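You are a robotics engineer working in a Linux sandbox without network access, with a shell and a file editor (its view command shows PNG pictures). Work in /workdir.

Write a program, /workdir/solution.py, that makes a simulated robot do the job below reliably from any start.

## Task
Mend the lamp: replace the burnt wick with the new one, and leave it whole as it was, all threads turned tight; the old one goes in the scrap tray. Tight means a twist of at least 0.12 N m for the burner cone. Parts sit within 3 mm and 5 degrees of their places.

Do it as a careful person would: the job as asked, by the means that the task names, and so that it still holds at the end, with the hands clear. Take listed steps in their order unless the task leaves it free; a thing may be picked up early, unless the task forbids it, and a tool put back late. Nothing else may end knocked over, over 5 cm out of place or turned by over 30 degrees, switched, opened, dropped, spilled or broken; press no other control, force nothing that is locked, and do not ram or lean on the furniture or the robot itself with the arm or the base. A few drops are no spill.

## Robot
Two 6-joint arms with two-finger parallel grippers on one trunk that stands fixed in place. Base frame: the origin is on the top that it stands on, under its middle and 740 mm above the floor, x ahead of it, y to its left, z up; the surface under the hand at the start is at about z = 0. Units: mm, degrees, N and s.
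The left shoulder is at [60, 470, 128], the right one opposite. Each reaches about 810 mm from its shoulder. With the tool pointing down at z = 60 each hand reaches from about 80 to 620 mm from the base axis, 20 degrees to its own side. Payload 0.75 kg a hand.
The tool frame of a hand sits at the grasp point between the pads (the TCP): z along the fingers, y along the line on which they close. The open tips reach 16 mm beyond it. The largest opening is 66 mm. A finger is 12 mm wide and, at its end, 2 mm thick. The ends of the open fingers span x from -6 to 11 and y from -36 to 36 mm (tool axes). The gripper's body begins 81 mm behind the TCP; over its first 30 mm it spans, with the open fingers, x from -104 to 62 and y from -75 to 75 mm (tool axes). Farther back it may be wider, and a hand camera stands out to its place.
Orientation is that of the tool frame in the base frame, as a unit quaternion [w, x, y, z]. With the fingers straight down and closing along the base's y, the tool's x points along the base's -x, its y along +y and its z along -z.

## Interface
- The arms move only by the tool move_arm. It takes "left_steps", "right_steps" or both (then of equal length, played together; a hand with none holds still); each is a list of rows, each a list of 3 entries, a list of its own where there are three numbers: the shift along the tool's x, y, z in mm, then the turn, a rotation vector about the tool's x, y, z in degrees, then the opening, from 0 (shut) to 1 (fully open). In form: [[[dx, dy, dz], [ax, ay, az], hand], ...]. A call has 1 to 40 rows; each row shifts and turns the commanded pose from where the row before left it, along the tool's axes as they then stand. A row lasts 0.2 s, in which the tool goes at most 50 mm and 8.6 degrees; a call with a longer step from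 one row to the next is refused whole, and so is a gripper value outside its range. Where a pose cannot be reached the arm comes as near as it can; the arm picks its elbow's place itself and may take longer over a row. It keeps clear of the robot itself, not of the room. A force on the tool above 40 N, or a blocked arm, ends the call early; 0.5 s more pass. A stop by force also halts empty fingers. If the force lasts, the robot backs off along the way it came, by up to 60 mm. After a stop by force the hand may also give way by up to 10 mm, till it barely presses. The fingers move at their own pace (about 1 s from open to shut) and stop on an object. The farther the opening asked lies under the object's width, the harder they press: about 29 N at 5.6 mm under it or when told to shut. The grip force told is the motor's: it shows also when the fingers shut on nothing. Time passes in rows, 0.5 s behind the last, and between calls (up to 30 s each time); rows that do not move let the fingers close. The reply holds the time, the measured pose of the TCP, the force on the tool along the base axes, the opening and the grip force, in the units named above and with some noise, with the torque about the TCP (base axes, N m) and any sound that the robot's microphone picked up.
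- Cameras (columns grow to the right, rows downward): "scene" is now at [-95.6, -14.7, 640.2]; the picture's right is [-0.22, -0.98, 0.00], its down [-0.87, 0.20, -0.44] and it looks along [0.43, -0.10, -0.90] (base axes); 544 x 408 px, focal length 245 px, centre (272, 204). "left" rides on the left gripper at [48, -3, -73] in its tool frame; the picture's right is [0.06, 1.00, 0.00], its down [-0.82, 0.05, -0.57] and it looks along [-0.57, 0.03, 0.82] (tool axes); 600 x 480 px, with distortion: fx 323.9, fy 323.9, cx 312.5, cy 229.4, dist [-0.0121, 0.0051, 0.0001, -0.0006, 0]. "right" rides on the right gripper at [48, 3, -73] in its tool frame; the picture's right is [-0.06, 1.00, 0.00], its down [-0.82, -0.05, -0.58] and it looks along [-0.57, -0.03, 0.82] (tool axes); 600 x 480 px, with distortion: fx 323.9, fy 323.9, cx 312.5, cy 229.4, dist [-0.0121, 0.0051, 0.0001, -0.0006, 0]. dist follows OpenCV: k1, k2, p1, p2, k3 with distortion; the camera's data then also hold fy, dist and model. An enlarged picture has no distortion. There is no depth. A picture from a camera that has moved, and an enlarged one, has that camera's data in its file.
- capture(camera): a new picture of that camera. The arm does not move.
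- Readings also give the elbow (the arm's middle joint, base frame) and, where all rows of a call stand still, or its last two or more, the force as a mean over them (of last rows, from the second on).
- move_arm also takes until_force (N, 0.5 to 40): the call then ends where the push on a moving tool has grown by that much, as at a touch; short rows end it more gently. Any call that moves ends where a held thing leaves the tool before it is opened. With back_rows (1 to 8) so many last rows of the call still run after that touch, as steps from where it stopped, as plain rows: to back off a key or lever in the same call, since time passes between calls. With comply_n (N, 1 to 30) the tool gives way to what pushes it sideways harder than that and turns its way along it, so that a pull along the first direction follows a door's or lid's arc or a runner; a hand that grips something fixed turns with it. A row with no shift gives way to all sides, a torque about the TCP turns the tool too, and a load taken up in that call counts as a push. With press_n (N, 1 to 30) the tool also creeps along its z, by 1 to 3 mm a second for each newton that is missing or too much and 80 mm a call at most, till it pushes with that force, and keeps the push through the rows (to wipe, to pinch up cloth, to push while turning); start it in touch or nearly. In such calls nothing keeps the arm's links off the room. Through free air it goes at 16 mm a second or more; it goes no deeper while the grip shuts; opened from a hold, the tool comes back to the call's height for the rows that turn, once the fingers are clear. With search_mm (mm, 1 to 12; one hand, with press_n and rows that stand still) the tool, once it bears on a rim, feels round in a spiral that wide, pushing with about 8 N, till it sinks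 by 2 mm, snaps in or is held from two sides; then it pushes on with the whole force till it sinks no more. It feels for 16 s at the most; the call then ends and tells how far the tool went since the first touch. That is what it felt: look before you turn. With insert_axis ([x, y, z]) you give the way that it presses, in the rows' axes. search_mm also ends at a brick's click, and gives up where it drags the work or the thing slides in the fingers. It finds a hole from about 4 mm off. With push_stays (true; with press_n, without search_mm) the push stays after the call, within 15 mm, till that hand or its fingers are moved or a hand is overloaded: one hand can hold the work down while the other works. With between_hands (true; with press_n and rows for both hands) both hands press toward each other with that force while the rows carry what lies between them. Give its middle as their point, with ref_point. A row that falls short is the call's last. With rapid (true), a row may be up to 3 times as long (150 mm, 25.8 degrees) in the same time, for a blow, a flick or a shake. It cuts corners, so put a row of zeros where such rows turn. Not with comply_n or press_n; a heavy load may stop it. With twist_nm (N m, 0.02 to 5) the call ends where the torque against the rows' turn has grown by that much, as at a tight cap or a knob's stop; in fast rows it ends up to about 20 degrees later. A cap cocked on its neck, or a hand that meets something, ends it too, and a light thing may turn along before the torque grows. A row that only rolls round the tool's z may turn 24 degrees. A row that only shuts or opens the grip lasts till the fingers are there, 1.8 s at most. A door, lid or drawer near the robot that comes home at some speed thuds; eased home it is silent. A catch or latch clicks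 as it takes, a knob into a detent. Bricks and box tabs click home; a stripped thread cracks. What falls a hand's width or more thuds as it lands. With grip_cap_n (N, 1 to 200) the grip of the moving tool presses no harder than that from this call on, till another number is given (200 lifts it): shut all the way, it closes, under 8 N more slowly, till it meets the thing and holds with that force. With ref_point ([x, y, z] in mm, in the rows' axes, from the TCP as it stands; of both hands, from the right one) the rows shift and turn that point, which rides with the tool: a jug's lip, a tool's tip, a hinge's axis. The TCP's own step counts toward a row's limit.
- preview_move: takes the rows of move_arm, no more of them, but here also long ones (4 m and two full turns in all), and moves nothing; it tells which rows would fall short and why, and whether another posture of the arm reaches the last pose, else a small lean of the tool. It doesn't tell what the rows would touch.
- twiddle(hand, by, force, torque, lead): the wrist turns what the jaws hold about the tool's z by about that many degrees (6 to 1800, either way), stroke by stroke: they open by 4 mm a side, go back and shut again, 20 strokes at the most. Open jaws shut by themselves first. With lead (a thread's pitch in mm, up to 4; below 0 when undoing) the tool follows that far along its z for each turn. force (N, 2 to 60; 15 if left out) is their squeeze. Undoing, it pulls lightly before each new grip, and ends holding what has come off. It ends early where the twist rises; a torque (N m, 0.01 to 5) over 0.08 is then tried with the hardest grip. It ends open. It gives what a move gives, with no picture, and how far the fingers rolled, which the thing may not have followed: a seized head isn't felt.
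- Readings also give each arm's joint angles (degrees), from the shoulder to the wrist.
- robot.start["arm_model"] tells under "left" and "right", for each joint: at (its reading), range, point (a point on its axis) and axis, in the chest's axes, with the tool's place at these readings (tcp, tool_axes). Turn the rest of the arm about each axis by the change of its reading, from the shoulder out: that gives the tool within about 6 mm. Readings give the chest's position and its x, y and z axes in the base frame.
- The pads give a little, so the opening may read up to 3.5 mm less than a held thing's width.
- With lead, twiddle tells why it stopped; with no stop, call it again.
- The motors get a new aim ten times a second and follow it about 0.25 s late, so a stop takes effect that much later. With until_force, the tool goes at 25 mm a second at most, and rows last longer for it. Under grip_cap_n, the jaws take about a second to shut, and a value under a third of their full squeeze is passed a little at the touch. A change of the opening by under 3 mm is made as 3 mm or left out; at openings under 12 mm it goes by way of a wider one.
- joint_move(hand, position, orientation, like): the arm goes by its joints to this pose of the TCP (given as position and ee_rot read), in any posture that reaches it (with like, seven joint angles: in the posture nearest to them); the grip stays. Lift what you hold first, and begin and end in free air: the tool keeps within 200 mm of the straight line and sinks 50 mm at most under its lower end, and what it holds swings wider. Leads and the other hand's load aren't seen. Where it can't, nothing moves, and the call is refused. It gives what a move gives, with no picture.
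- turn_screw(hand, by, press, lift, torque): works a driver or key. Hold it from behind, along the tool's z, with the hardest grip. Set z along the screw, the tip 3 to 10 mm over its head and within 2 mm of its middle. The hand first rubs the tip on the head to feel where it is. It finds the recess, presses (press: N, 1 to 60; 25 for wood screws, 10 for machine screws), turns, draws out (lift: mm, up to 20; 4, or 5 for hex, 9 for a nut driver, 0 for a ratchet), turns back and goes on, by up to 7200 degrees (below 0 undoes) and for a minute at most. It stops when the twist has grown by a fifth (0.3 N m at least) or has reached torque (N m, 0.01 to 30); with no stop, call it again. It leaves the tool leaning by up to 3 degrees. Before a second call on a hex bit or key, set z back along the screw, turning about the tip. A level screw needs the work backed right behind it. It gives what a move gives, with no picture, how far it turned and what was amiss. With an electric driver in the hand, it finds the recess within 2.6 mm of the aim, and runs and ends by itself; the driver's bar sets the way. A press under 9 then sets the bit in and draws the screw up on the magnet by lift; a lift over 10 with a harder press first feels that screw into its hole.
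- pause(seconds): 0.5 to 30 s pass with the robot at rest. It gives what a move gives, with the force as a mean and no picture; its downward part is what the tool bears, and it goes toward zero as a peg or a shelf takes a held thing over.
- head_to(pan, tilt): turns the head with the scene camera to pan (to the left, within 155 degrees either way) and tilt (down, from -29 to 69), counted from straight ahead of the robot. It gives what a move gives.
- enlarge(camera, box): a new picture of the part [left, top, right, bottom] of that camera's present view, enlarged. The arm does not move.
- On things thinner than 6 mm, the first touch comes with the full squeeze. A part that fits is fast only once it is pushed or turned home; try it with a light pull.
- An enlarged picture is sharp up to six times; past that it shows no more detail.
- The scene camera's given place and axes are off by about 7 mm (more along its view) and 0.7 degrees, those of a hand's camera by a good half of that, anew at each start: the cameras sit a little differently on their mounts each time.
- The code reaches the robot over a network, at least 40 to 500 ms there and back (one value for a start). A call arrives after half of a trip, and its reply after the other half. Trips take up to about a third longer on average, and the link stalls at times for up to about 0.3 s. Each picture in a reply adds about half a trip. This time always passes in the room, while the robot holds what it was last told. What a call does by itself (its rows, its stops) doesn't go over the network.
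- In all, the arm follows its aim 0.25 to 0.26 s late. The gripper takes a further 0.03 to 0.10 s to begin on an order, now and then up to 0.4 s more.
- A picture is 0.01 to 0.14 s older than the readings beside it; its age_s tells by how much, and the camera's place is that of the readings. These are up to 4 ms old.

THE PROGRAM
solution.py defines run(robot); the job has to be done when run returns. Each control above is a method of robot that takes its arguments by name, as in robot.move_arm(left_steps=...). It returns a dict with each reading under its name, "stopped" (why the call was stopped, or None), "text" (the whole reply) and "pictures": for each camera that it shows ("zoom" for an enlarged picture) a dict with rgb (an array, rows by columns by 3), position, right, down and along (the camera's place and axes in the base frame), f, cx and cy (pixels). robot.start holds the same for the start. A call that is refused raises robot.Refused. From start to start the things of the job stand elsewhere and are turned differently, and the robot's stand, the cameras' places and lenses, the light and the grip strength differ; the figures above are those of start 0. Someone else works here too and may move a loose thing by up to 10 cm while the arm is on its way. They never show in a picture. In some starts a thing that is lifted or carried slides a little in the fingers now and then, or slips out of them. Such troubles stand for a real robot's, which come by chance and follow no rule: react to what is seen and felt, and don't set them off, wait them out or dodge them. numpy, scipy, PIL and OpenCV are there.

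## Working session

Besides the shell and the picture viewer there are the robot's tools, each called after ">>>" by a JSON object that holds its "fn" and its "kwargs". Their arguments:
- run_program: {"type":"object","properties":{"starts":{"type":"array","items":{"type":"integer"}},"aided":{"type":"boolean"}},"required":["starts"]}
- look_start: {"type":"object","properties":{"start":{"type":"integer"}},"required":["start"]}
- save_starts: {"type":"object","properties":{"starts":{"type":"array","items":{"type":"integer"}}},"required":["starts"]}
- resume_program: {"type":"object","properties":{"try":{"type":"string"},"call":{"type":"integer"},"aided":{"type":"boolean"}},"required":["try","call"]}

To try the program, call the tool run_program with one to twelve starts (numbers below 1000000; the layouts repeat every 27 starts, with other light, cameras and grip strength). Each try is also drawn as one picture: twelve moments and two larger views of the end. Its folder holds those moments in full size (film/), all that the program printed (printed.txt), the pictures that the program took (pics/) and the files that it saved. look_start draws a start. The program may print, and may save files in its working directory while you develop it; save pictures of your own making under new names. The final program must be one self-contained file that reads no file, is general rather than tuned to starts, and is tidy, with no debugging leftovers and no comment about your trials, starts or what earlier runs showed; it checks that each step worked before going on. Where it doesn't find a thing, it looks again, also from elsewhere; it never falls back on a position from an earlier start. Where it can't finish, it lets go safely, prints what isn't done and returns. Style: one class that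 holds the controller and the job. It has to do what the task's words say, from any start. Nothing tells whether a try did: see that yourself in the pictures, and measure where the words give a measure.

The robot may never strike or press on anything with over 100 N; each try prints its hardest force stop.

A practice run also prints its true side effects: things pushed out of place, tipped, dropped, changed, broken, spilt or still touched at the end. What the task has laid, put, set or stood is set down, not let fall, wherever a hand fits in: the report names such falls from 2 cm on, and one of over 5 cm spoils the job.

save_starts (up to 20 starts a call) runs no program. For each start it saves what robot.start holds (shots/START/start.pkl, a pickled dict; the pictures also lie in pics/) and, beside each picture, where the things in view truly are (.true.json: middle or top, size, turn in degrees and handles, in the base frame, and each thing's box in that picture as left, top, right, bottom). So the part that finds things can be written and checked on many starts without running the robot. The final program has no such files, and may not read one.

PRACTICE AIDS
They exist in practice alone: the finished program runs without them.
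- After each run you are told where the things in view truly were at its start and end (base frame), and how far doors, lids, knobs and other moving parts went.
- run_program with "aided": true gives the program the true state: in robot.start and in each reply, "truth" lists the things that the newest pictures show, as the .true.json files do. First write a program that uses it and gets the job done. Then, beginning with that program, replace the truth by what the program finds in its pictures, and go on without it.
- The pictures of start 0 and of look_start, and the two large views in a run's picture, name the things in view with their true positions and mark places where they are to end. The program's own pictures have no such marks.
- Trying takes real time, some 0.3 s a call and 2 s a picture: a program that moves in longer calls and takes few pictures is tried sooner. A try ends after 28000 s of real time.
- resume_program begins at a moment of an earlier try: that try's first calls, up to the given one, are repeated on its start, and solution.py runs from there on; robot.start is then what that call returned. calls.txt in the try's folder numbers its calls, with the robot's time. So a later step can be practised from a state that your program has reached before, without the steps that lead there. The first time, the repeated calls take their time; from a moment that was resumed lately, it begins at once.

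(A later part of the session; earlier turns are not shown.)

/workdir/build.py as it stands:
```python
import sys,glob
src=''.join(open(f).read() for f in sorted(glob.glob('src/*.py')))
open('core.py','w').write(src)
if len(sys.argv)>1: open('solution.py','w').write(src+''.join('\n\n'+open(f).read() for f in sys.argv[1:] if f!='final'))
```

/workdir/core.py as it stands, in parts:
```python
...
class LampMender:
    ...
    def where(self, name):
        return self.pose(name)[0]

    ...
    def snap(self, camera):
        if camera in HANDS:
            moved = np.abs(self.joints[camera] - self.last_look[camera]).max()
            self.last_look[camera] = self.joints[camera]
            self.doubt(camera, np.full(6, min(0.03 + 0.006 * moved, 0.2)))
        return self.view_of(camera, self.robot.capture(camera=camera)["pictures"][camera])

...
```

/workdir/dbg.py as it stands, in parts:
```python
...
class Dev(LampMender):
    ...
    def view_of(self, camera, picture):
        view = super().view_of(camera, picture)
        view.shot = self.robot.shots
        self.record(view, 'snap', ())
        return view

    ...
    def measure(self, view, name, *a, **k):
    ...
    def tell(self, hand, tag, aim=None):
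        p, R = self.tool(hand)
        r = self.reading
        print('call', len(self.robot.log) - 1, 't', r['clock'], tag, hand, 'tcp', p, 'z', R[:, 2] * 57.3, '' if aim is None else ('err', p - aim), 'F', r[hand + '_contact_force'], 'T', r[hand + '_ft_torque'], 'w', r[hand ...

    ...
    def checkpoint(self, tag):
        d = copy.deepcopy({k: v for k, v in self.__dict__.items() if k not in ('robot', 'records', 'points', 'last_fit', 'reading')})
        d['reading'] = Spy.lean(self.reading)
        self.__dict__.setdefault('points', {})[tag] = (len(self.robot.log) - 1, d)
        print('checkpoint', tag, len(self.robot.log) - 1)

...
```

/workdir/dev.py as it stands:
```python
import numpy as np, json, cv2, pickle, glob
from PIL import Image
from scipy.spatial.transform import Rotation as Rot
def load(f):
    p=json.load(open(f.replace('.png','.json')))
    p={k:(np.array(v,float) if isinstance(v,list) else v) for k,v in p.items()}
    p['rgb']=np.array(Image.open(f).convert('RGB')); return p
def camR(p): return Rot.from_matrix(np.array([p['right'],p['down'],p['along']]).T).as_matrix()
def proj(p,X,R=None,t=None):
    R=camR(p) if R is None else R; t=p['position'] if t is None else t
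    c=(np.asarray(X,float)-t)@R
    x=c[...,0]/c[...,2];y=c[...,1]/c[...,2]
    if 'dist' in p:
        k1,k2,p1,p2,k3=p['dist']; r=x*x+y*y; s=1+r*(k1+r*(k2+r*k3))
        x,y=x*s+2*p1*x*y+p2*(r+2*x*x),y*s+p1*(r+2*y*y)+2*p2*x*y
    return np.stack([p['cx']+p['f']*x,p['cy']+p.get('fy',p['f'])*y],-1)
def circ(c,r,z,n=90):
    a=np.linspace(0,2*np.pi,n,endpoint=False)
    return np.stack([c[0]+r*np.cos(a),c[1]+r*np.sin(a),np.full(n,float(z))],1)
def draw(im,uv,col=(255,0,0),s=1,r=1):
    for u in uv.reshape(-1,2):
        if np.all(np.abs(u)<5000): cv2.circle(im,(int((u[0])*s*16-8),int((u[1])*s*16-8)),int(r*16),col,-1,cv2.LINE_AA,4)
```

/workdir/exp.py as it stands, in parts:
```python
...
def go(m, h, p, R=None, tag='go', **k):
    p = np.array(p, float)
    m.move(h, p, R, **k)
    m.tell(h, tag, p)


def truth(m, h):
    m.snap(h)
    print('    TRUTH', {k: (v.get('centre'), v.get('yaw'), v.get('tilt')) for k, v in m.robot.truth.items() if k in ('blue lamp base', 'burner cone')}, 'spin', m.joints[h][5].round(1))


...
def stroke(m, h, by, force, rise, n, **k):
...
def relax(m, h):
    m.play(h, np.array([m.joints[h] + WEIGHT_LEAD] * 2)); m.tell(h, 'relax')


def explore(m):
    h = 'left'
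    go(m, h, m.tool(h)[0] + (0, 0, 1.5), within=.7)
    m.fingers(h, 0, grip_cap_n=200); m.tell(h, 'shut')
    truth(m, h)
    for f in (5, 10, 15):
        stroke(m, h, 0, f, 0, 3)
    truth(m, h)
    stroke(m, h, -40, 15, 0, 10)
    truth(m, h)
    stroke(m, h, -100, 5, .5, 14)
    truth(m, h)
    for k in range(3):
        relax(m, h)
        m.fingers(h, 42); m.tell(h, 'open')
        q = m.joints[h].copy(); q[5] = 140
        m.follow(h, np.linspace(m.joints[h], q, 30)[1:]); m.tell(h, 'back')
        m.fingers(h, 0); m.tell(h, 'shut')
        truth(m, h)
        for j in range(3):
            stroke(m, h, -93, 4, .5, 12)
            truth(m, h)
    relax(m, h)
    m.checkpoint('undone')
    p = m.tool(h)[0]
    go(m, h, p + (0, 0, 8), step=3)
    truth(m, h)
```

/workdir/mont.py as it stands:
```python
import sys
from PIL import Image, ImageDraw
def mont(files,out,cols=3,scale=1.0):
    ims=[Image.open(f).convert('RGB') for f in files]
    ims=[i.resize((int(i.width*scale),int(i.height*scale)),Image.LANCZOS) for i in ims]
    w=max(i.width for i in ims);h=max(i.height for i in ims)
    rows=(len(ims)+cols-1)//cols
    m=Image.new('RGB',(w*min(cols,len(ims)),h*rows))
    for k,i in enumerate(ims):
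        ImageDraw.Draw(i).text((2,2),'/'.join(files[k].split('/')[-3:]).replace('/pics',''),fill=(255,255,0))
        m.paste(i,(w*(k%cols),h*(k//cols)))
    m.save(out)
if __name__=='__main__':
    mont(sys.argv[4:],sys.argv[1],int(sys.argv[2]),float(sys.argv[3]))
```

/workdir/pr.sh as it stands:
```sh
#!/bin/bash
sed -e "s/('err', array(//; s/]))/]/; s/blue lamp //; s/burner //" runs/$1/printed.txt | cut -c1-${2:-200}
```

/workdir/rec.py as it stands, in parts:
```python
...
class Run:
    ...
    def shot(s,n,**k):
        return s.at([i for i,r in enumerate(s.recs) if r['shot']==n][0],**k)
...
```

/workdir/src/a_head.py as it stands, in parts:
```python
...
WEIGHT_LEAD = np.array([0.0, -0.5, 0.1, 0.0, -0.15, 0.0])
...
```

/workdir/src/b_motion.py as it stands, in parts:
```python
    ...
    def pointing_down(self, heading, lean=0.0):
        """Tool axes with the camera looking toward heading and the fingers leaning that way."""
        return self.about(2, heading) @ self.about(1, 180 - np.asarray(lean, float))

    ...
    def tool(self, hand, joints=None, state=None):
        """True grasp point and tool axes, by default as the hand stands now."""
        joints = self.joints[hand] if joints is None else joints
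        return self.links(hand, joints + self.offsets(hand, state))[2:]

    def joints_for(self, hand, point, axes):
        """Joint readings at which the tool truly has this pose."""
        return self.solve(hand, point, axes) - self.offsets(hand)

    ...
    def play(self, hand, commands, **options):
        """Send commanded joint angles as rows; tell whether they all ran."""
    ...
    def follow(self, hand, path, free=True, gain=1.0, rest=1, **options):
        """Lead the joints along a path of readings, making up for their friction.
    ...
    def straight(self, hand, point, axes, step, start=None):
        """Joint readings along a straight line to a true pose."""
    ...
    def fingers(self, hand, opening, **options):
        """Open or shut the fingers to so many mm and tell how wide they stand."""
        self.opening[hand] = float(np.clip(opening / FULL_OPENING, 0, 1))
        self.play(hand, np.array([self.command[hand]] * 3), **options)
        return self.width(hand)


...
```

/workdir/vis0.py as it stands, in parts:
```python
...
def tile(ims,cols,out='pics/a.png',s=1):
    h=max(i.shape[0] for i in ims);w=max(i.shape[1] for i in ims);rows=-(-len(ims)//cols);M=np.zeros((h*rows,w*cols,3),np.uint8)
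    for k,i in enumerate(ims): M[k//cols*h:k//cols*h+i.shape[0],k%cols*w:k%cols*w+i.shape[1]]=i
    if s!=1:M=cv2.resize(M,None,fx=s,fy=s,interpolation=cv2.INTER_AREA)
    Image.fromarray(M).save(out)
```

```bash
cd /workdir; python3 - <<'E'
s=open('exp.py').read()
s=s[:s.index('def explore')]+'''
def explore(m):
    h = 'left'
    hd = np.degrees(np.arctan2(139 - 470, 213 - 60))
    go(m, h, m.tool(h)[0] + (0, 0, 25), step=6)
    for sp in (0, -75, -150, -30, 75, 150):
        q = m.joints_for(h, m.where('base') + (0, 0, 160), m.pointing_down(hd)); q[5] = sp
        m.follow(h, np.linspace(m.joints[h], q, 18)[1:]); m.tell(h, 'look')
        m.measure(m.snap(h), 'base', 25, least=.3)
    for k in range(5):
        D = m.pointing_down(hd - 150)
        q = m.joints_for(h, m.where('base') + (0, 0, 142 + 1.6 * k), D)
        if k:
            m.fingers(h, 46); m.tell(h, 'open')
            m.follow(h, np.linspace(m.joints[h], q, 38)[1:]); m.tell(h, 'back')
            m.measure(m.snap(h), 'base', 25, least=.3)
        go(m, h, m.where('base') + (0, 0, 141.5 + 1.6 * min(k, 3)), D, within=.8, step=5)
        m.fingers(h, 0, grip_cap_n=200); m.tell(h, 'shut')
        truth(m, h)
        if k == 0:
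            stroke(m, h, -40, 6, 0, 10)
            truth(m, h)
            relax(m, h)
        for j in range(3):
            q = m.joints[h].copy(); dq = m.joints_for(h, m.tool(h)[0] + (0, 0, .55), m.tool(h)[1]) - q; dq[5] -= 100 if k else 86
            m.play(h, np.array([q + WEIGHT_LEAD + s * dq for s in np.arange(1, 14) / 13])); m.tell(h, 'turn')
            truth(m, h)
        m.checkpoint('turned%d' % k)
    p = m.tool(h)[0]
    go(m, h, p + (0, 0, 8), step=3)
    truth(m, h)
'''
open('exp.py','w').write(s)
E
python3 build.py dbg.py snap.py exp.py
```

```text
(no output)
```

>>> {"fn": "resume_program", "kwargs": {"try": "010_start0", "call": 40, "aided": true}}

```text
start 0: the program ran to its end; ended at 234 s after 93 calls; force stops 0; side effects: lamp cone is still touched; picture: runs/013_start0/film.png
truly, at the start (base frame, mm): blue lamp base middle [213.0, 139.0, 67.0], turned -74.0 degrees; new wick middle [212.0, -83.0, 26.0], turned 77.0 degrees; glass chimney middle [213.0, 139.0, 175.0], turned -74.0 degrees; lamp shade middle [213.0, 139.0, 165.0], turned -74.0 degrees; scrap tray top [31.0, -156.0, 4.0], turned -64.0 degrees; leaflet middle [300.0, 490.0, 133.0], turned -70.0 degrees
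truly, at the end (base frame, mm): blue lamp base middle [209.0, 140.0, 67.0], turned 61.0 degrees; new wick middle [212.0, -83.0, 26.0], turned 77.0 degrees; glass chimney middle [329.0, 66.0, 63.0], turned -75.0 degrees; lamp shade middle [35.0, 229.0, 38.0], turned -99.0 degrees; burner cone middle [209.0, 140.0, 137.0], turned 0.0 degrees; burnt wick middle [210.0, 140.0, 126.0], turned 56.0 degrees; scrap tray top [31.0, -156.0, 4.0], turned -64.0 degrees; leaflet middle [300.0, 490.0, 133.0], turned -70.0 degrees; scrap tray middle [31.0, -156.0, 11.0], turned -64.0 degrees
.02] w 32.0 29.2
    TRUTH {'blue lamp base': ([213.0, 140.0, 67.0], -70.0, 0), 'burner cone': ([213.0, 140.0, 134.0], -162.0, 1)} spin 50.5
call 73 t 202.4 turn left tcp [212.7 134.6 148.7] z [  0.2   0.3 -57.3]  F [-4.0, 7.1, -3.9] T [0.0, -0.09, -0.09] w 32.0 28.8
    TRUTH {'blue lamp base': ([213.0, 140.0, 67.0], -70.0, 0), 'burner cone': ([210.0, 139.0, 135.0], -63.0, 1)} spin -49.2
call 75 t 206.0 turn left tcp [211.3 134.3 149.3] z [  0.4   0.5 -57.3]  F [-1.5, 3.0, -1.9] T [0.08, -0.05, 0.0] w 32.0 28.8
    TRUTH {'blue lamp base': ([213.0, 140.0, 67.0], -70.0, 0), 'burner cone': ([210.0, 138.0, 135.0], 37.0, 0)} spin -149.5
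checkpoint turned3 76
call 77 t 207.5 open left tcp [210.9 134.1 149.3] z [  0.3   0.3 -57.3]  F [-1.5, 2.0, -0.9] T [0.08, -0.04, -0.04] w 46.0 0.1
call 78 t 215.8 back left tcp [213.5 135.8 147.9] z [ -0.1   0.1 -57.3]  F [3.8, -10.6, 2.2] T [0.37, 0.12, 0.01] w 46.0 0.1
   call 79 shot 27 rec 36 measure base True q 0.48 strain 0.2 [214.4 136.3   0. ] off [-1.2  0.9 -1.9  0.6 -0.4 -0. ]
call 83 t 220.4 go left tcp [214.5 136.7 145.9] z [ -0.    0.1 -57.3] ('err', array([ 0.2,  0.4, -0.4])) F [-4.9, 10.7, -3.8] T [-0.25, -0.25, -0.03] w 46.0 0.0
call 84 t 221.8 shut left tcp [213.9 136.1 145.6] z [ -0.2   0.2 -57.3]  F [-2.6, 7.9, 0.2] T [-0.22, 0.01, 0.01] w 32.8 28.4
    TRUTH {'blue lamp base': ([212.0, 138.0, 67.0], -70.0, 0), 'burner cone': ([212.0, 138.0, 132.0], 61.0, 0)} spin 150.1
call 86 t 225.2 turn left tcp [212.5 135.8 145.8] z [ -0.3   0.3 -57.3]  F [-0.5, -4.3, 0.6] T [0.25, -0.27, -0.17] w 32.8 29.0
    TRUTH {'blue lamp base': ([210.0, 140.0, 67.0], 27.0, 0), 'burner cone': ([210.0, 140.0, 132.0], 160.0, 0)} spin 50.9
call 88 t 228.7 turn left tcp [213.2 136.9 146.1] z [ -0.3   0.5 -57.3]  F [2.2, -2.4, -0.2] T [0.07, -0.08, -0.04] w 32.8 28.7
    TRUTH {'blue lamp base': ([209.0, 140.0, 67.0], 61.0, 0), 'burner cone': ([209.0, 140.0, 132.0], -100.0, 1)} spin -48.8
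call 90 t 232.2 turn left tcp [212.7 138.  146. ] z [ -0.4   0.7 -57.3]  F [-0.3, -0.7, 0.5] T [-0.23, -0.2, -0.07] w 32.8 29.5
    TRUTH {'blue lamp base': ([209.0, 140.0, 67.0], 61.0, 0), 'burner cone': ([210.0, 140.0, 132.0], -1.0, 1)} spin -148.5
checkpoint turned4 91
call 92 t 234.1 go left tcp [212.3 138.5 150.9] z [ -0.7   1.2 -57.3] ('err', array([-0.4,  0.5, -3.1])) F [1.8, -1.3, -5.6] T [0.0, -0.05, -0.07] w 32.8 28.8
    TRUTH {'blue lamp base': ([209.0, 140.0, 67.0], 61.0, 0), 'burner cone': ([209.0, 140.0, 137.0], 0.0, 1)} spin -149.0
```

```bash
cd /workdir; ./pr.sh 013_start0 | head -62
```

```text
call 1 t 75.2 go left tcp [217.2 139.9 157. ] z [ -0.2   1.2 -57.3] [ 3.8,  4.5, -7.8] F [-0.2, 1.1, -8.0] T [-0.33, -0.06, 0.02] w 47.5 0.0
call 2 t 79.3 look left tcp [211.8 135.3 160.8] z [ -0.2  -0.  -57.3]  F [5.3, -8.9, -0.4] T [0.16, 0.07, 0.02] w 47.5 0.1
   call 3 shot 1 rec 1 measure base True q 0.53 strain 4.3 [214.3 136.3   0. ] off [-1.3  0.4 -1.4  0.4 -0.7 -0.1]
call 4 t 83.8 look left tcp [215.3 136.9 160.7] z [  0.1   0.1 -57.3]  F [0.7, 0.0, 3.3] T [0.28, 0.11, -0.05] w 47.5 0.0
   call 5 shot 2 rec 3 measure base True q 0.57 strain 1.1 [214.3 136.3   0. ] off [-1.4  0.5 -1.5  0.2 -0.8 -0. ]
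call 6 t 88.2 look left tcp [214.2 136.9 159.3] z [  0.    0.3 -57.3]  F [-1.0, -0.1, 2.7] T [0.32, 0.09, -0.01] w 47.5 0.0
   call 7 shot 3 rec 5 measure base True q 0.51 strain 3.4 [214.4 136.3   0. ] off [-1.4  0.4 -1.5  0.4 -1.2 -0.1]
call 8 t 92.6 look left tcp [214.8 136.3 159.9] z [ -0.3  -0.1 -57.3]  F [1.3, -4.9, -3.3] T [-0.3, -0.16, 0.03] w 47.5 0.0
   call 9 shot 4 rec 7 measure base True q 0.55 strain 1.4 [214.4 136.3   0. ] off [-1.4  0.3 -1.3  0.4 -0.9 -0.1]
call 10 t 97.0 look left tcp [216.1 133.7 163.7] z [  0.5  -0.8 -57.3]  F [-0.3, 3.7, -4.3] T [0.01, 0.08, 0.05] w 47.5 0.1
   call 11 shot 5 rec 9 measure base True q 0.48 strain 0.6 [214.4 136.3   0. ] off [-1.3  0.3 -1.2  0.6 -1.1 -0.1]
call 12 t 101.5 look left tcp [212.2 138.1 157. ] z [ -0.4   0.6 -57.3]  F [-1.3, 3.5, -0.3] T [-0.21, -0.19, 0.01] w 47.5 0.0
   call 13 shot 6 rec 11 measure base True q 0.50 strain 0.6 [214.4 136.3   0. ] off [-1.4  0.4 -1.5  0.7 -1.2 -0.1]
call 18 t 107.8 go left tcp [214.9 136.4 142.9] z [  0.2   0.2 -57.3] [0.5, 0.1, 1.4] F [-3.8, 6.3, 0.7] T [0.3, 0.19, 0.04] w 47.5 0.0
call 19 t 109.4 shut left tcp [215.7 135.6 143.2] z [  0.4  -0.1 -57.3]  F [-5.1, 8.3, 0.5] T [-0.15, -0.21, 0.03] w 32.0 29.2
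    TRUTH {'base': ([213.0, 140.0, 67.0], -74.0, 0), 'cone': ([213.0, 140.0, 128.0], -74.0, 0)} spin 150.0
call 21 t 112.5 stroke left tcp [215.3 135.8 142. ] z [  0.4  -0.4 -57.3]  F [1.2, -3.9, 16.2] T [-0.02, 0.0, -0.07] w 32.0 28.8
    TRUTH {'base': ([213.0, 139.0, 67.0], -74.0, 0), 'cone': ([213.0, 140.0, 128.0], -39.0, 0)} spin 110.3
call 23 t 113.7 relax left tcp [215.3 135.7 142. ] z [  0.3  -0.5 -57.3]  F [1.6, -3.3, 4.8] T [0.39, -0.05, -0.01] w 32.0 28.6
call 24 t 116.9 turn left tcp [215.5 135.5 142.2] z [  0.1  -0.7 -57.3]  F [4.2, -10.5, 7.3] T [0.44, -0.28, -0.08] w 32.0 28.7
    TRUTH {'base': ([213.0, 139.0, 67.0], -74.0, 0), 'cone': ([213.0, 140.0, 129.0], 47.0, 0)} spin 25.4
call 26 t 120.3 turn left tcp [215.7 135.7 142.5] z [  0.2  -0.8 -57.3]  F [3.2, -8.1, 8.6] T [0.44, -0.05, -0.09] w 32.0 28.6
    TRUTH {'base': ([213.0, 139.0, 67.0], -74.0, 0), 'cone': ([213.0, 139.0, 129.0], 132.0, 0)} spin -60.1
call 28 t 123.6 turn left tcp [215.5 135.6 142.5] z [  0.1  -1.  -57.3]  F [1.3, -5.3, 6.0] T [0.37, -0.21, -0.1] w 32.0 29.5
    TRUTH {'base': ([213.0, 139.0, 67.0], -74.0, 0), 'cone': ([213.0, 139.0, 130.0], -142.0, 0)} spin -145.4
checkpoint turned0 29
call 30 t 126.0 open left tcp [215.3 135.7 142.5] z [ -0.1  -1.  -57.3]  F [0.5, -2.7, 0.4] T [0.1, -0.07, 0.0] w 46.0 0.1
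call 31 t 134.4 back left tcp [214.3 136.4 140.7] z [ -0.1  -0.1 -57.3]  F [-5.7, 11.1, -2.3] T [-0.21, 0.01, 0.04] w 46.0 0.1
   call 32 shot 12 rec 18 measure base True q 0.45 strain 1.8 [214.4 136.3   0. ] off [-1.3  0.8 -1.8  0.4 -0.6 -0.1]
call 37 t 140.1 go left tcp [214.6 135.9 143.8] z [  0.1  -0.  -57.3] [ 0.3, -0.4,  0.7] F [-3.5, 7.4, -5.9] T [-0.3, -0.25, -0.06] w 46.0 0.0
call 38 t 141.7 shut left tcp [214.8 136.  144.1] z [ -0.1  -0.1 -57.3]  F [-4.1, 6.5, -2.1] T [-0.27, -0.28, -0.1] w 32.2 29.1
    TRUTH {'base': ([214.0, 140.0, 67.0], -74.0, 0), 'cone': ([214.0, 140.0, 130.0], -142.0, 0)} spin 149.8
call 40 t 145.1 turn left tcp [215.  135.7 144.5] z [  0.1  -0.2 -57.3]  F [3.2, -6.7, 0.1] T [0.09, -0.37, -0.14] w 32.2 29.1
    TRUTH {'base': ([213.0, 140.0, 67.0], -70.0, 0), 'cone': ([214.0, 140.0, 130.0], -43.0, 0)} spin 50.8
call 42 t 148.4 turn left tcp [215.6 136.  144.9] z [  0.2  -0.2 -57.3]  F [5.4, -8.3, 2.2] T [0.35, 0.03, 0.0] w 32.0 28.6
    TRUTH {'base': ([213.0, 140.0, 67.0], -70.0, 0), 'cone': ([213.0, 140.0, 131.0], 57.0, 0)} spin -48.5
call 44 t 151.8 turn left tcp [215.1 136.5 145.7] z [  0.3  -0.3 -57.3]  F [2.6, -5.4, 1.5] T [0.22, -0.32, -0.1] w 32.0 29.0
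    TRUTH {'base': ([213.0, 140.0, 67.0], -70.0, 0), 'cone': ([213.0, 140.0, 131.0], 156.0, 0)} spin -147.4
checkpoint turned1 45
call 46 t 154.2 open left tcp [215.1 136.4 145.7] z [  0.3  -0.3 -57.3]  F [0.1, -2.9, 0.6] T [0.15, 0.0, 0.04] w 46.0 0.1
call 47 t 162.6 back left tcp [213.9 136.3 146.8] z [ -0.   -0.3 -57.3]  F [-1.1, 0.8, 1.0] T [0.3, 0.03, -0.04] w 46.0 0.1
   call 48 shot 17 rec 24 measure base True q 0.47 strain 0.2 [214.4 136.3   0. ] off [-1.4  1.  -2.1  0.5 -0.5 -0.1]
call 53 t 168.3 go left tcp [215.5 136.  145.8] z [  0.   -0.3 -57.3] [ 1.1, -0.3,  1.1] F [1.6, -1.2, 5.8] T [0.38, 0.08, -0.07] w 46.0 0.0
call 54 t 169.9 shut left tcp [214.8 135.7 145.4] z [ -0.   -0.2 -57.3]  F [-0.6, 3.0, 3.1] T [0.06, -0.16, 0.01] w 32.5 29.1
    TRUTH {'base': ([213.0, 140.0, 67.0], -70.0, 0), 'cone': ([213.0, 140.0, 131.0], 156.0, 0)} spin 150.1
call 56 t 173.2 turn left tcp [214.9 135.1 145.7] z [  0.   -0.3 -57.3]  F [2.2, -1.2, 1.4] T [0.12, -0.03, -0.05] w 32.2 28.8
    TRUTH {'base': ([213.0, 140.0, 67.0], -70.0, 0), 'cone': ([213.0, 140.0, 132.0], -104.0, 0)} spin 50.7
call 58 t 176.6 turn left tcp [215.7 135.1 145.9] z [  0.3  -0.2 -57.3]  F [2.4, -3.8, 2.8] T [0.18, -0.02, -0.08] w 32.5 28.8
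    TRUTH {'base': ([213.0, 140.0, 67.0], -70.0, 0), 'cone': ([213.0, 140.0, 132.0], -4.0, 1)} spin -48.8
call 60 t 179.9 turn left tcp [215.3 135.5 145.9] z [  0.3  -0.  -57.3]  F [0.0, 0.6, 3.0] T [0.27, 0.0, -0.03] w 32.0 29.0
    TRUTH {'base': ([213.0, 140.0, 67.0], -70.0, 0), 'cone': ([214.0, 140.0, 132.0], 96.0, 1)} spin -148.2
checkpoint turned2 61
call 62 t 181.5 open left tcp [215.6 134.3 145.9] z [  0.4  -0.4 -57.3]  F [0.2, 0.9, -0.5] T [-0.25, -0.04, -0.01] w 46.0 0.0
call 63 t 189.7 back left tcp [215.3 136.6 145.1] z [  0.1   0.  -57.3]  F [3.2, -3.5, -2.1] T [-0.36, -0.07, 0.08] w 46.0 0.0
   call 64 shot 22 rec 30 measure base True q 0.47 strain 0.1 [214.4 136.3   0. ] off [-1.4  0.9 -2.   0.4 -0.5 -0.1]
call 68 t 194.3 go left tcp [215.  136.1 146.5] z [  0.1  -0.2 -57.3] [ 0.6, -0.2,  0.1] F [0.8, -2.8, 5.7] T [0.41, 0.05, -0.05] w 46.0 0.1
call 69 t 195.7 shut left tcp [215.  136.2 146. ] z [  0.   -0.1 -57.3]  F [0.5, 2.2, 3.6] T [-0.19, -0.06, 0.0] w 32.0 28.9
    TRUTH {'base': ([213.0, 140.0, 67.0], -70.0, 0), 'cone': ([214.0, 140.0, 132.0], 98.0, 0)} spin 150.6
call 71 t 199.1 turn left tcp [214.5 135.2 147.8] z [  0.3   0.  -57.3]  F [-3.4, 6.8, -5.2] T [-0.34, -0.12, 0.02] w 32.0 29.2
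    TRUTH {'base': ([213.0, 140.0, 67.0], -70.0, 0), 'cone': ([213.0, 140.0, 134.0], -162.0, 1)} spin 50.5
call 73 t 202.4 turn left tcp [212.7 134.6 148.7] z [  0.2   0.3 -57.3]  F [-4.0, 7.1, -3.9] T [0.0, -0.09, -0.09] w 32.0 28.8
    TRUTH {'base': ([213.0, 140.0, 67.0], -70.0, 0), 'cone': ([210.0, 139.0, 135.0], -63.0, 1)} spin -49.2
```

```bash
cd /workdir; head -3 runs/013_start0/calls.txt; tail -3 runs/013_start0/calls.txt; python3 snapf.py 013_start0 turned3
python3 - <<'E'
s=open('exp.py').read()
s=s[:s.index('def explore')]+'''
def press(m, h, p, D):
    m.follow(h, m.straight(h, np.array(p, float), D, 3), free=False); m.tell(h, 'press', p)
    relax(m, h)


def explore(m):
    h = 'left'
    hd = np.degrees(np.arctan2(139 - 470, 213 - 60))
    p, A = m.tool(h)
    go(m, h, p + (0, 0, 35), step=5)
    truth(m, h)
    spot = np.array([200, 20, 0.])
    D = m.pointing_down(-70)
    q = m.joints_for(h, spot + (0, 0, 185), D)
    m.follow(h, np.linspace(m.joints[h], q, 25)[1:])
    m.snap(h)
    go(m, h, spot + (0, 0, 45), D, step=20, within=1.5)
    m.snap(h)
    press(m, h, spot + (0, 0, 26), D)
    m.fingers(h, 60); m.tell(h, 'open')
    m.snap(h)
    go(m, h, spot + (0, 0, 70), D)
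    m.snap(h)
    go(m, h, spot + (0, 0, 200), D)
    m.snap(h)
    D = m.pointing_down(hd)
    for z, dx in ((200, 60), (180, 30), (175, -3)):
        go(m, h, m.where('base') + (0, 0, z) + D @ (dx, 0, 0), D, within=1.5)
        m.measure(m.snap(h), 'base', 25, least=.3)
    m.fingers(h, 30)
    go(m, h, m.where('base') + (0, 0, 143) + D @ (-3, 0, 0), D, within=1, step=6)
    m.measure(m.snap(h), 'base', 25, least=.3)
    m.fingers(h, 0, grip_cap_n=15); m.tell(h, 'shut')
    m.snap(h)
    m.checkpoint('wick')
    p = m.tool(h)[0]
    for dz in (4, 10, 25, 50):
        go(m, h, p + (0, 0, dz), D, step=4)
        m.snap(h)
        print({k: v.get('centre') for k, v in m.robot.truth.items()})
    for dx, hd2 in ((30, 0), (60, 0), (50, 70)):
        Dk = m.pointing_down(hd + hd2)
        go(m, h, m.where('base') + (0, 0, 190) + Dk @ (dx, 0, 0), Dk)
        m.measure(m.snap(h), 'base', 25, least=.3)
    go(m, h, [120, 0, 190], m.pointing_down(-84))
    m.snap(h)
    go(m, h, [110, -40, 120], m.pointing_down(-84))
    m.snap(h)
    go(m, h, [110, -70, 85], m.pointing_down(-84))
    m.snap(h)
    m.checkpoint('block')
    g = 'right'
    m.measure(m.snap(g), 'fingers', 30)
    go(m, h, [110, -30, 110], m.pointing_down(-84))
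    for z, lean in ((120, 30), (70, 45)):
        q = m.joints_for(g, np.array([190, -170, z]), m.pointing_down(85, lean))
        m.follow(g, np.linspace(m.joints[g], q, 25)[1:]); m.tell(g, 'side')
        m.snap(g)
        m.view_of(g, m.robot.enlarge(camera=g, box=[150, 120, 450, 360])['pictures']['zoom'])
'''
open('exp.py','w').write(s)
E
python3 build.py dbg.py snap.py exp.py
```

```text
1 4.0 s move_arm
2 4.1 s capture
3 6.6 s move_arm
131 232.3 s capture
132 234.1 s move_arm
133 234.2 s capture
call 76
```

>>> {"fn": "resume_program", "kwargs": {"try": "013_start0", "call": 116, "aided": true}}

```text
start 0: the program ran to its end; ended at 292 s after 62 calls; force stops 0; side effects: lamp wick old is still touched; picture: runs/014_start0/film.png
truly, at the start (base frame, mm): blue lamp base middle [213.0, 139.0, 67.0], turned -74.0 degrees; new wick middle [212.0, -83.0, 26.0], turned 77.0 degrees; glass chimney middle [213.0, 139.0, 175.0], turned -74.0 degrees; lamp shade middle [213.0, 139.0, 165.0], turned -74.0 degrees; scrap tray top [31.0, -156.0, 4.0], turned -64.0 degrees; leaflet middle [300.0, 490.0, 133.0], turned -70.0 degrees
truly, at the end (base frame, mm): blue lamp base middle [213.0, 140.0, 67.0], turned -70.0 degrees; new wick middle [212.0, -83.0, 26.0], turned 77.0 degrees; glass chimney middle [329.0, 66.0, 63.0], turned -75.0 degrees; lamp shade middle [35.0, 229.0, 38.0], turned -99.0 degrees; burner cone middle [201.0, 24.0, 16.0], turned -113.0 degrees; burnt wick middle [113.0, -22.0, 89.0], turned -88.0 degrees; scrap tray top [31.0, -156.0, 4.0], turned -64.0 degrees; scrap tray middle [31.0, -156.0, 11.0], turned -64.0 degrees
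ss chimney': [329.0, 66.0, 63.0], 'lamp shade': [35.0, 229.0, 38.0], 'burner cone': [201.0, 24.0, 16.0], 'burnt wick': [214.0, 141.0, 150.0], 'scrap tray': [31.0, -156.0, 11.0], 'leaflet': [300.0, 490.0, 133.0]}
call 41 t 259.9 go left tcp [217.9 131.7 193.5] z [  0.3  -0.4 -57.3] ('err', array([ 1.3, -1.5,  0.7])) F [-0.8, 0.8, -7.5] T [-0.27, -0.29, 0.0] w 11.0 13.1
{'blue lamp base': [213.0, 140.0, 67.0], 'new wick': [212.0, -83.0, 26.0], 'glass chimney': [329.0, 66.0, 63.0], 'lamp shade': [35.0, 229.0, 38.0], 'burner cone': [201.0, 24.0, 16.0], 'burnt wick': [216.0, 139.0, 177.0], 'scrap tray': [31.0, -156.0, 11.0], 'leaflet': [300.0, 490.0, 133.0]}
call 43 t 261.8 go left tcp [200.1 163.7 190.1] z [  0.    0.  -57.3] ('err', array([-1.8,  0.2,  0.1])) F [5.3, -11.9, 3.2] T [0.39, 0.06, 0.02] w 11.0 12.7
   call 44 shot 16 rec 20 measure base True q 0.49 strain 0.0 [214.5 136.2   0. ] off [-1.5  0.5 -1.4  0.5 -0.8 -0.7]
call 45 t 263.6 go left tcp [189.3 191.6 191.3] z [  0.1  -0.1 -57.3] ('err', array([-0. ,  0.9,  1.3])) F [5.3, -11.4, 3.7] T [0.36, 0.05, -0.01] w 11.0 13.2
   call 46 shot 17 rec 22 measure base True q 0.54 strain 3.0 [214.5 136.2   0. ] off [-1.5  0.7 -1.6  0.5 -0.7 -0.6]
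call 47 t 268.0 go left tcp [164.2 133.1 191.3] z [ -0.1  -0.  -57.3] ('err', array([-0.5,  1.1,  1.3])) F [-2.0, 11.2, -5.8] T [-0.29, -0.04, -0.02] w 11.0 13.4
   call 48 shot 18 rec 24 measure base True q 0.59 strain 8.9 [214.5 136.2   0. ] off [-1.2  0.6 -1.5 -0.  -1.1 -0.7]
call 49 t 272.9 go left tcp [120.5  -1.5 187.7] z [  0.4   0.4 -57.3] ('err', array([ 0.5, -1.5, -2.3])) F [-1.8, 17.7, -6.5] T [-0.37, 0.07, 0.04] w 11.0 13.4
call 51 t 275.5 go left tcp [110.7 -40.5 120.2] z [ -0.1   0.3 -57.3] ('err', array([ 0.7, -0.5,  0.2])) F [-1.6, 18.3, -2.1] T [0.36, -0.02, -0.04] w 11.0 13.3
call 53 t 277.7 go left tcp [111.1 -71.7  84.8] z [  0.   -0.6 -57.3] ('err', array([ 1.1, -1.7, -0.2])) F [-2.0, 21.5, -2.7] T [0.01, -0.09, -0.04] w 11.0 12.9
checkpoint block 54
   call 55 shot 22 rec 29 measure fingers True q 0.86 strain 5.6  off [0. 0. 0. 0. 0. 0.]
call 56 t 280.0 go left tcp [108.9 -27.8 102.4] z [ -0.1   0.9 -57.3] ('err', array([-1.1,  2.2, -7.6])) F [2.3, -21.8, 1.0] T [0.35, 0.13, 0.07] w 11.0 13.0
call 57 t 285.6 side right tcp [ 192.6 -171.4  118.3] z [  2.9  28.1 -49.9]  F [1.3, 0.3, 6.8] T [-0.29, 0.15, 0.17] w 66.0 0.1
call 60 t 291.5 side right tcp [ 188.5 -170.1   69.9] z [  3.6  40.3 -40.5]  F [1.0, 1.0, 5.2] T [0.09, 0.18, 0.28] w 66.0 0.1
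```

```bash
cd /workdir; ./pr.sh 014_start0 | head -22; ls runs/014_start0/pics/*.png | wc -l;  python3 mont.py pics/a.png 5 0.62 $(ls runs/014_start0/pics/*.png | tail -n 26 | head -20)
```

```text
call 1 t 208.7 go left tcp [211.8 133.2 181. ] z [  0.1   0.9 -57.3] [ 0.5, -1.1, -3.3] F [0.2, -0.8, -8.3] T [-0.29, -0.21, -0.02] w 32.0 29.0
    TRUTH {'base': ([213.0, 140.0, 67.0], -70.0, 0), 'cone': ([210.0, 137.0, 167.0], 37.0, 1)} spin -149.3
call 9 t 221.4 go left tcp [199.2  21.2  43.1] z [ -0.3   0.3 -57.3] [-0.8,  1.2, -1.9] F [1.8, -5.7, -2.6] T [0.35, 0.04, -0.03] w 32.0 28.8
call 11 t 224.0 press left tcp [199.2  20.1  28.4] z [  0.1  -0.1 -57.3] [-0.8,  0.1,  2.4] F [0.5, -0.3, 4.5] T [0.32, 0.21, 0.02] w 32.0 29.1
call 12 t 225.0 relax left tcp [199.6  20.1  28.3] z [  0.1  -0.  -57.3]  F [2.4, -7.9, 0.3] T [0.33, 0.1, 0.04] w 32.0 29.0
call 13 t 227.4 open left tcp [199.5  20.2  28.6] z [  0.1   0.1 -57.3]  F [-2.3, 5.3, -1.2] T [-0.31, -0.15, -0.04] w 60.0 0.1
call 15 t 229.4 go left tcp [199.4  19.9  65.8] z [ -0.    0.5 -57.3] [-0.6, -0.1, -4.2] F [0.2, 1.5, -8.0] T [-0.33, -0.09, 0.02] w 60.0 0.1
call 17 t 232.6 go left tcp [200.2  20.6 200.8] z [  0.   -0.  -57.3] [0.2, 0.6, 0.8] F [-4.1, 11.2, -6.5] T [-0.36, -0.05, 0.0] w 60.0 0.0
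call 22 t 239.3 go left tcp [190.  190.1 199.1] z [ -0.    0.  -57.3] [ 0.8, -0.7, -0.9] F [1.5, -1.0, -3.8] T [0.35, 0.13, -0.01] w 60.0 0.1
   call 23 shot 7 rec 7 measure base True q 0.61 strain 0.2 [214.4 136.3   0. ] off [-1.3  0.4 -1.4  0.2 -0.6 -0.2]
call 24 t 241.3 go left tcp [201.4 164.4 180.2] z [ -0.    0.4 -57.3] [-0.4,  0.8,  0.2] F [-4.3, 9.7, -3.0] T [0.25, 0.24, 0.02] w 60.0 0.1
   call 25 shot 8 rec 9 measure base True q 0.55 strain 0.8 [214.4 136.3   0. ] off [-1.4  0.4 -1.4  0.3 -0.7 -0.6]
call 26 t 243.3 go left tcp [217.  133.4 174.4] z [ -0.    0.2 -57.3] [ 1.3, -0.2, -0.6] F [-5.9, 10.8, -5.0] T [-0.22, -0.25, 0.0] w 60.0 0.0
   call 27 shot 9 rec 11 measure base True q 0.54 strain 0.8 [214.4 136.3   0. ] off [-1.4  0.4 -1.5  0.4 -0.7 -0.6]
call 31 t 249.5 go left tcp [216.  133.7 143.3] z [ -0.3  -0.1 -57.3] [0.2, 0.1, 0.3] F [-5.7, 11.4, -4.2] T [-0.24, -0.28, 0.0] w 30.0 0.3
   call 32 shot 10 rec 13 measure base True q 0.48 strain 5.0 [214.5 136.3   0. ] off [-1.4  0.6 -1.5  0.5 -0.8 -0.8]
call 33 t 251.7 shut left tcp [216.6 133.1 142.8] z [ -0.2  -0.1 -57.3]  F [-4.4, 8.8, 0.3] T [-0.32, -0.1, 0.0] w 11.0 13.6
checkpoint wick 34
call 35 t 253.2 go left tcp [216.4 132.8 145.1] z [  0.3   0.4 -57.3] [-0.2, -0.3, -1.7] F [0.5, 0.3, -8.0] T [-0.39, -0.03, 0.0] w 11.0 13.4
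{'base': [213.0, 140.0, 67.0], 'new wick': [212.0, -83.0, 26.0], 'glass chimney': [329.0, 66.0, 63.0], 'lamp shade': [35.0, 229.0, 38.0], 'cone': [201.0, 24.0, 16.0], 'burnt wick': [214.0, 140.0, 129.
call 37 t 254.9 go left tcp [216.8 132.8 151.9] z [ -0.4   0.  -57.3] [ 0.2, -0.4, -0.9] F [0.4, -5.1, -4.2] T [0.16, -0.02, -0.02] w 11.0 13.5
{'base': [213.0, 140.0, 67.0], 'new wick': [212.0, -83.0, 26.0], 'glass chimney': [329.0, 66.0, 63.0], 'lamp shade': [35.0, 229.0, 38.0], 'cone': [201.0, 24.0, 16.0], 'burnt wick': [214.0, 140.0, 135.
27
```

View /workdir/pics/a.png

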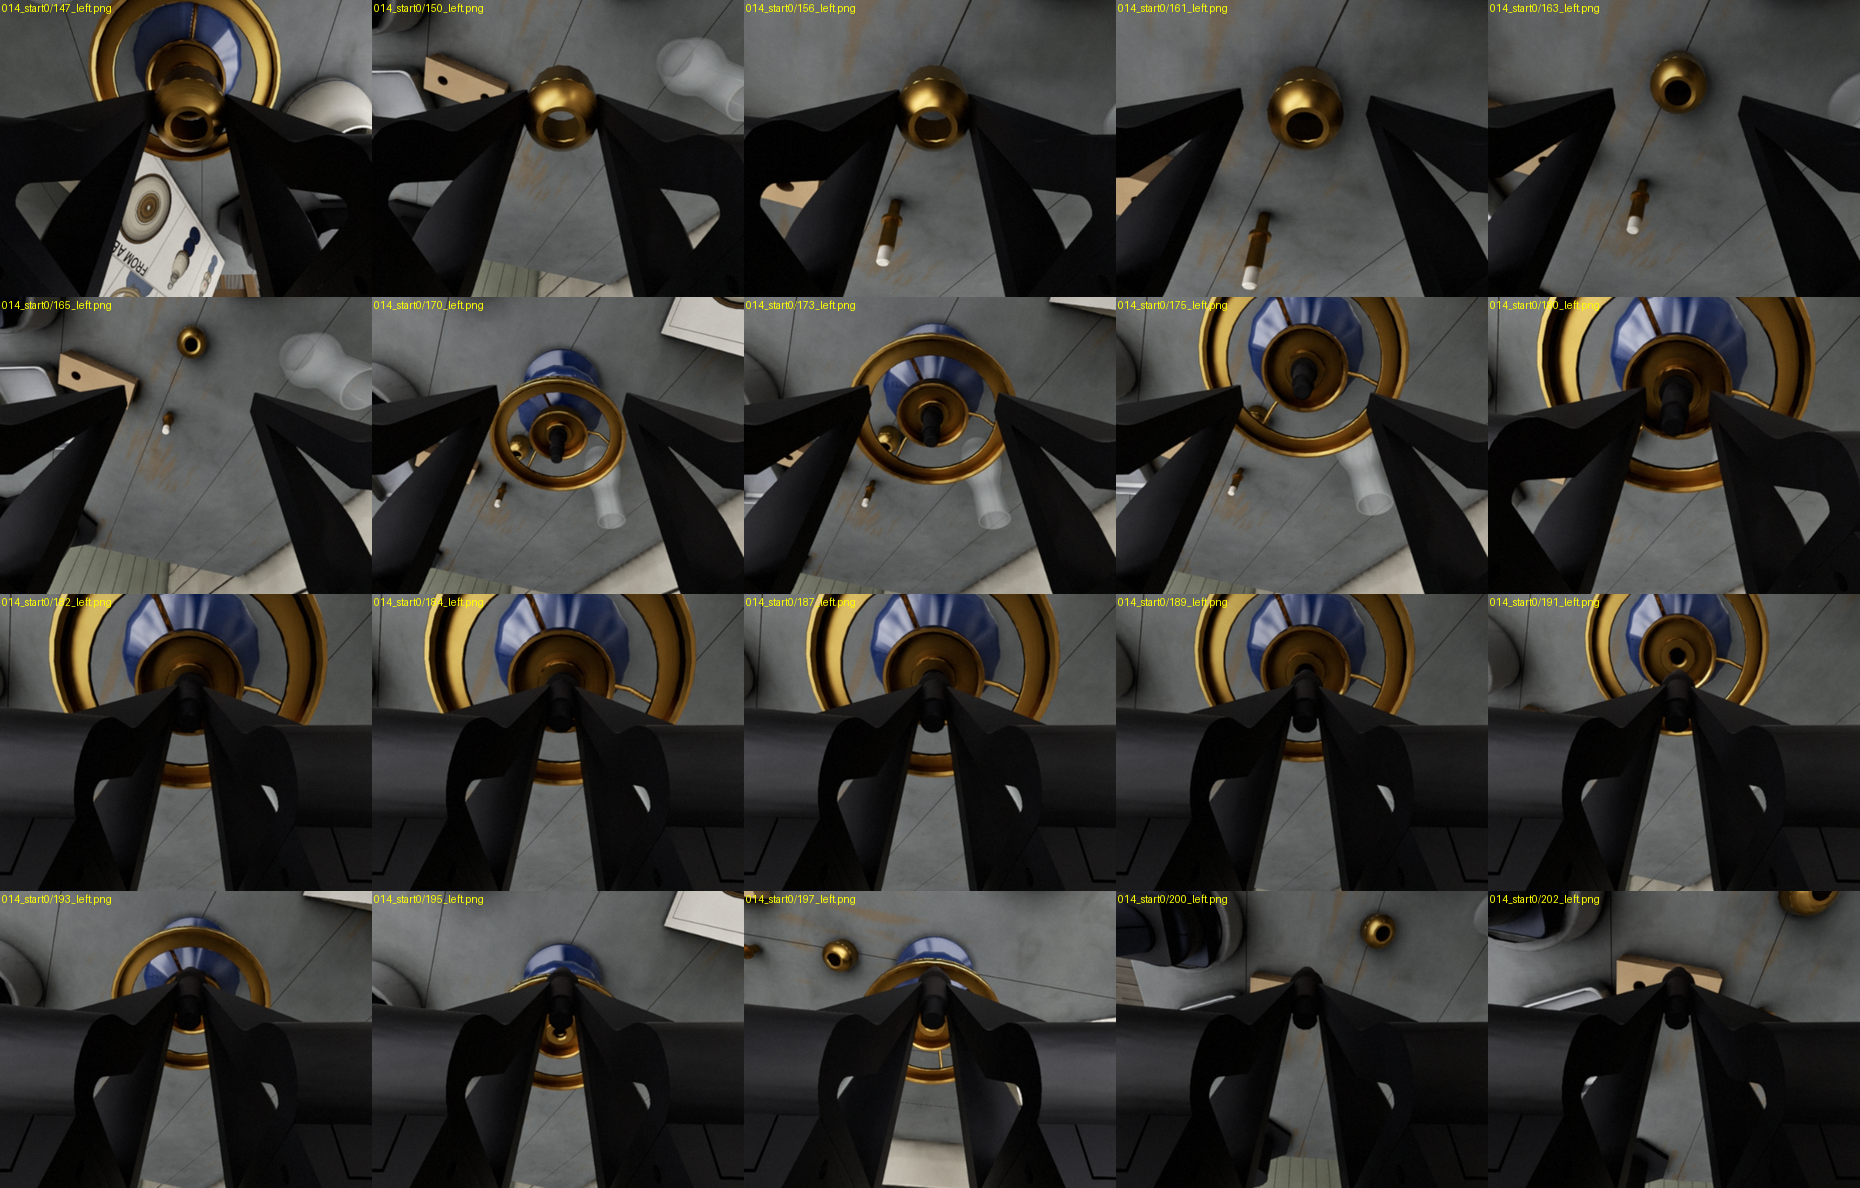

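```bash
cd /workdir; ls runs/014_start0/pics/*.png | tail -7; python3 - <<'E'
import glob,cv2,numpy as np
from PIL import Image
from vis0 import tile
d='runs/014_start0/pics/'
fs=sorted(glob.glob(d+'*.png'))
def L(f,box=None,s=1):
    im=np.array(Image.open(f).convert('RGB'))
    if box: im=im[box[1]:box[3],box[0]:box[2]]
    im=(255*(im/255.)**.7).astype(np.uint8)
    return cv2.resize(im,None,fx=s,fy=s,interpolation=cv2.INTER_CUBIC)
ims=[L(d+'191_left.png',(200,30,400,240),3),L(fs[-6],(170,20,430,240),2.4),L(fs[-4]),L(fs[-3]),L(fs[-2]),L(fs[-1])]
print([i.shape for i in ims])
tile(ims,3)
E
```

```text
runs/014_start0/pics/202_left.png
runs/014_start0/pics/204_left.png
runs/014_start0/pics/205_right.png
runs/014_start0/pics/208_right.png
runs/014_start0/pics/209_zoom.png
runs/014_start0/pics/212_right.png
runs/014_start0/pics/213_zoom.png
[(630, 600, 3), (528, 624, 3), (480, 600, 3), (479, 600, 3), (480, 600, 3), (479, 600, 3)]
```

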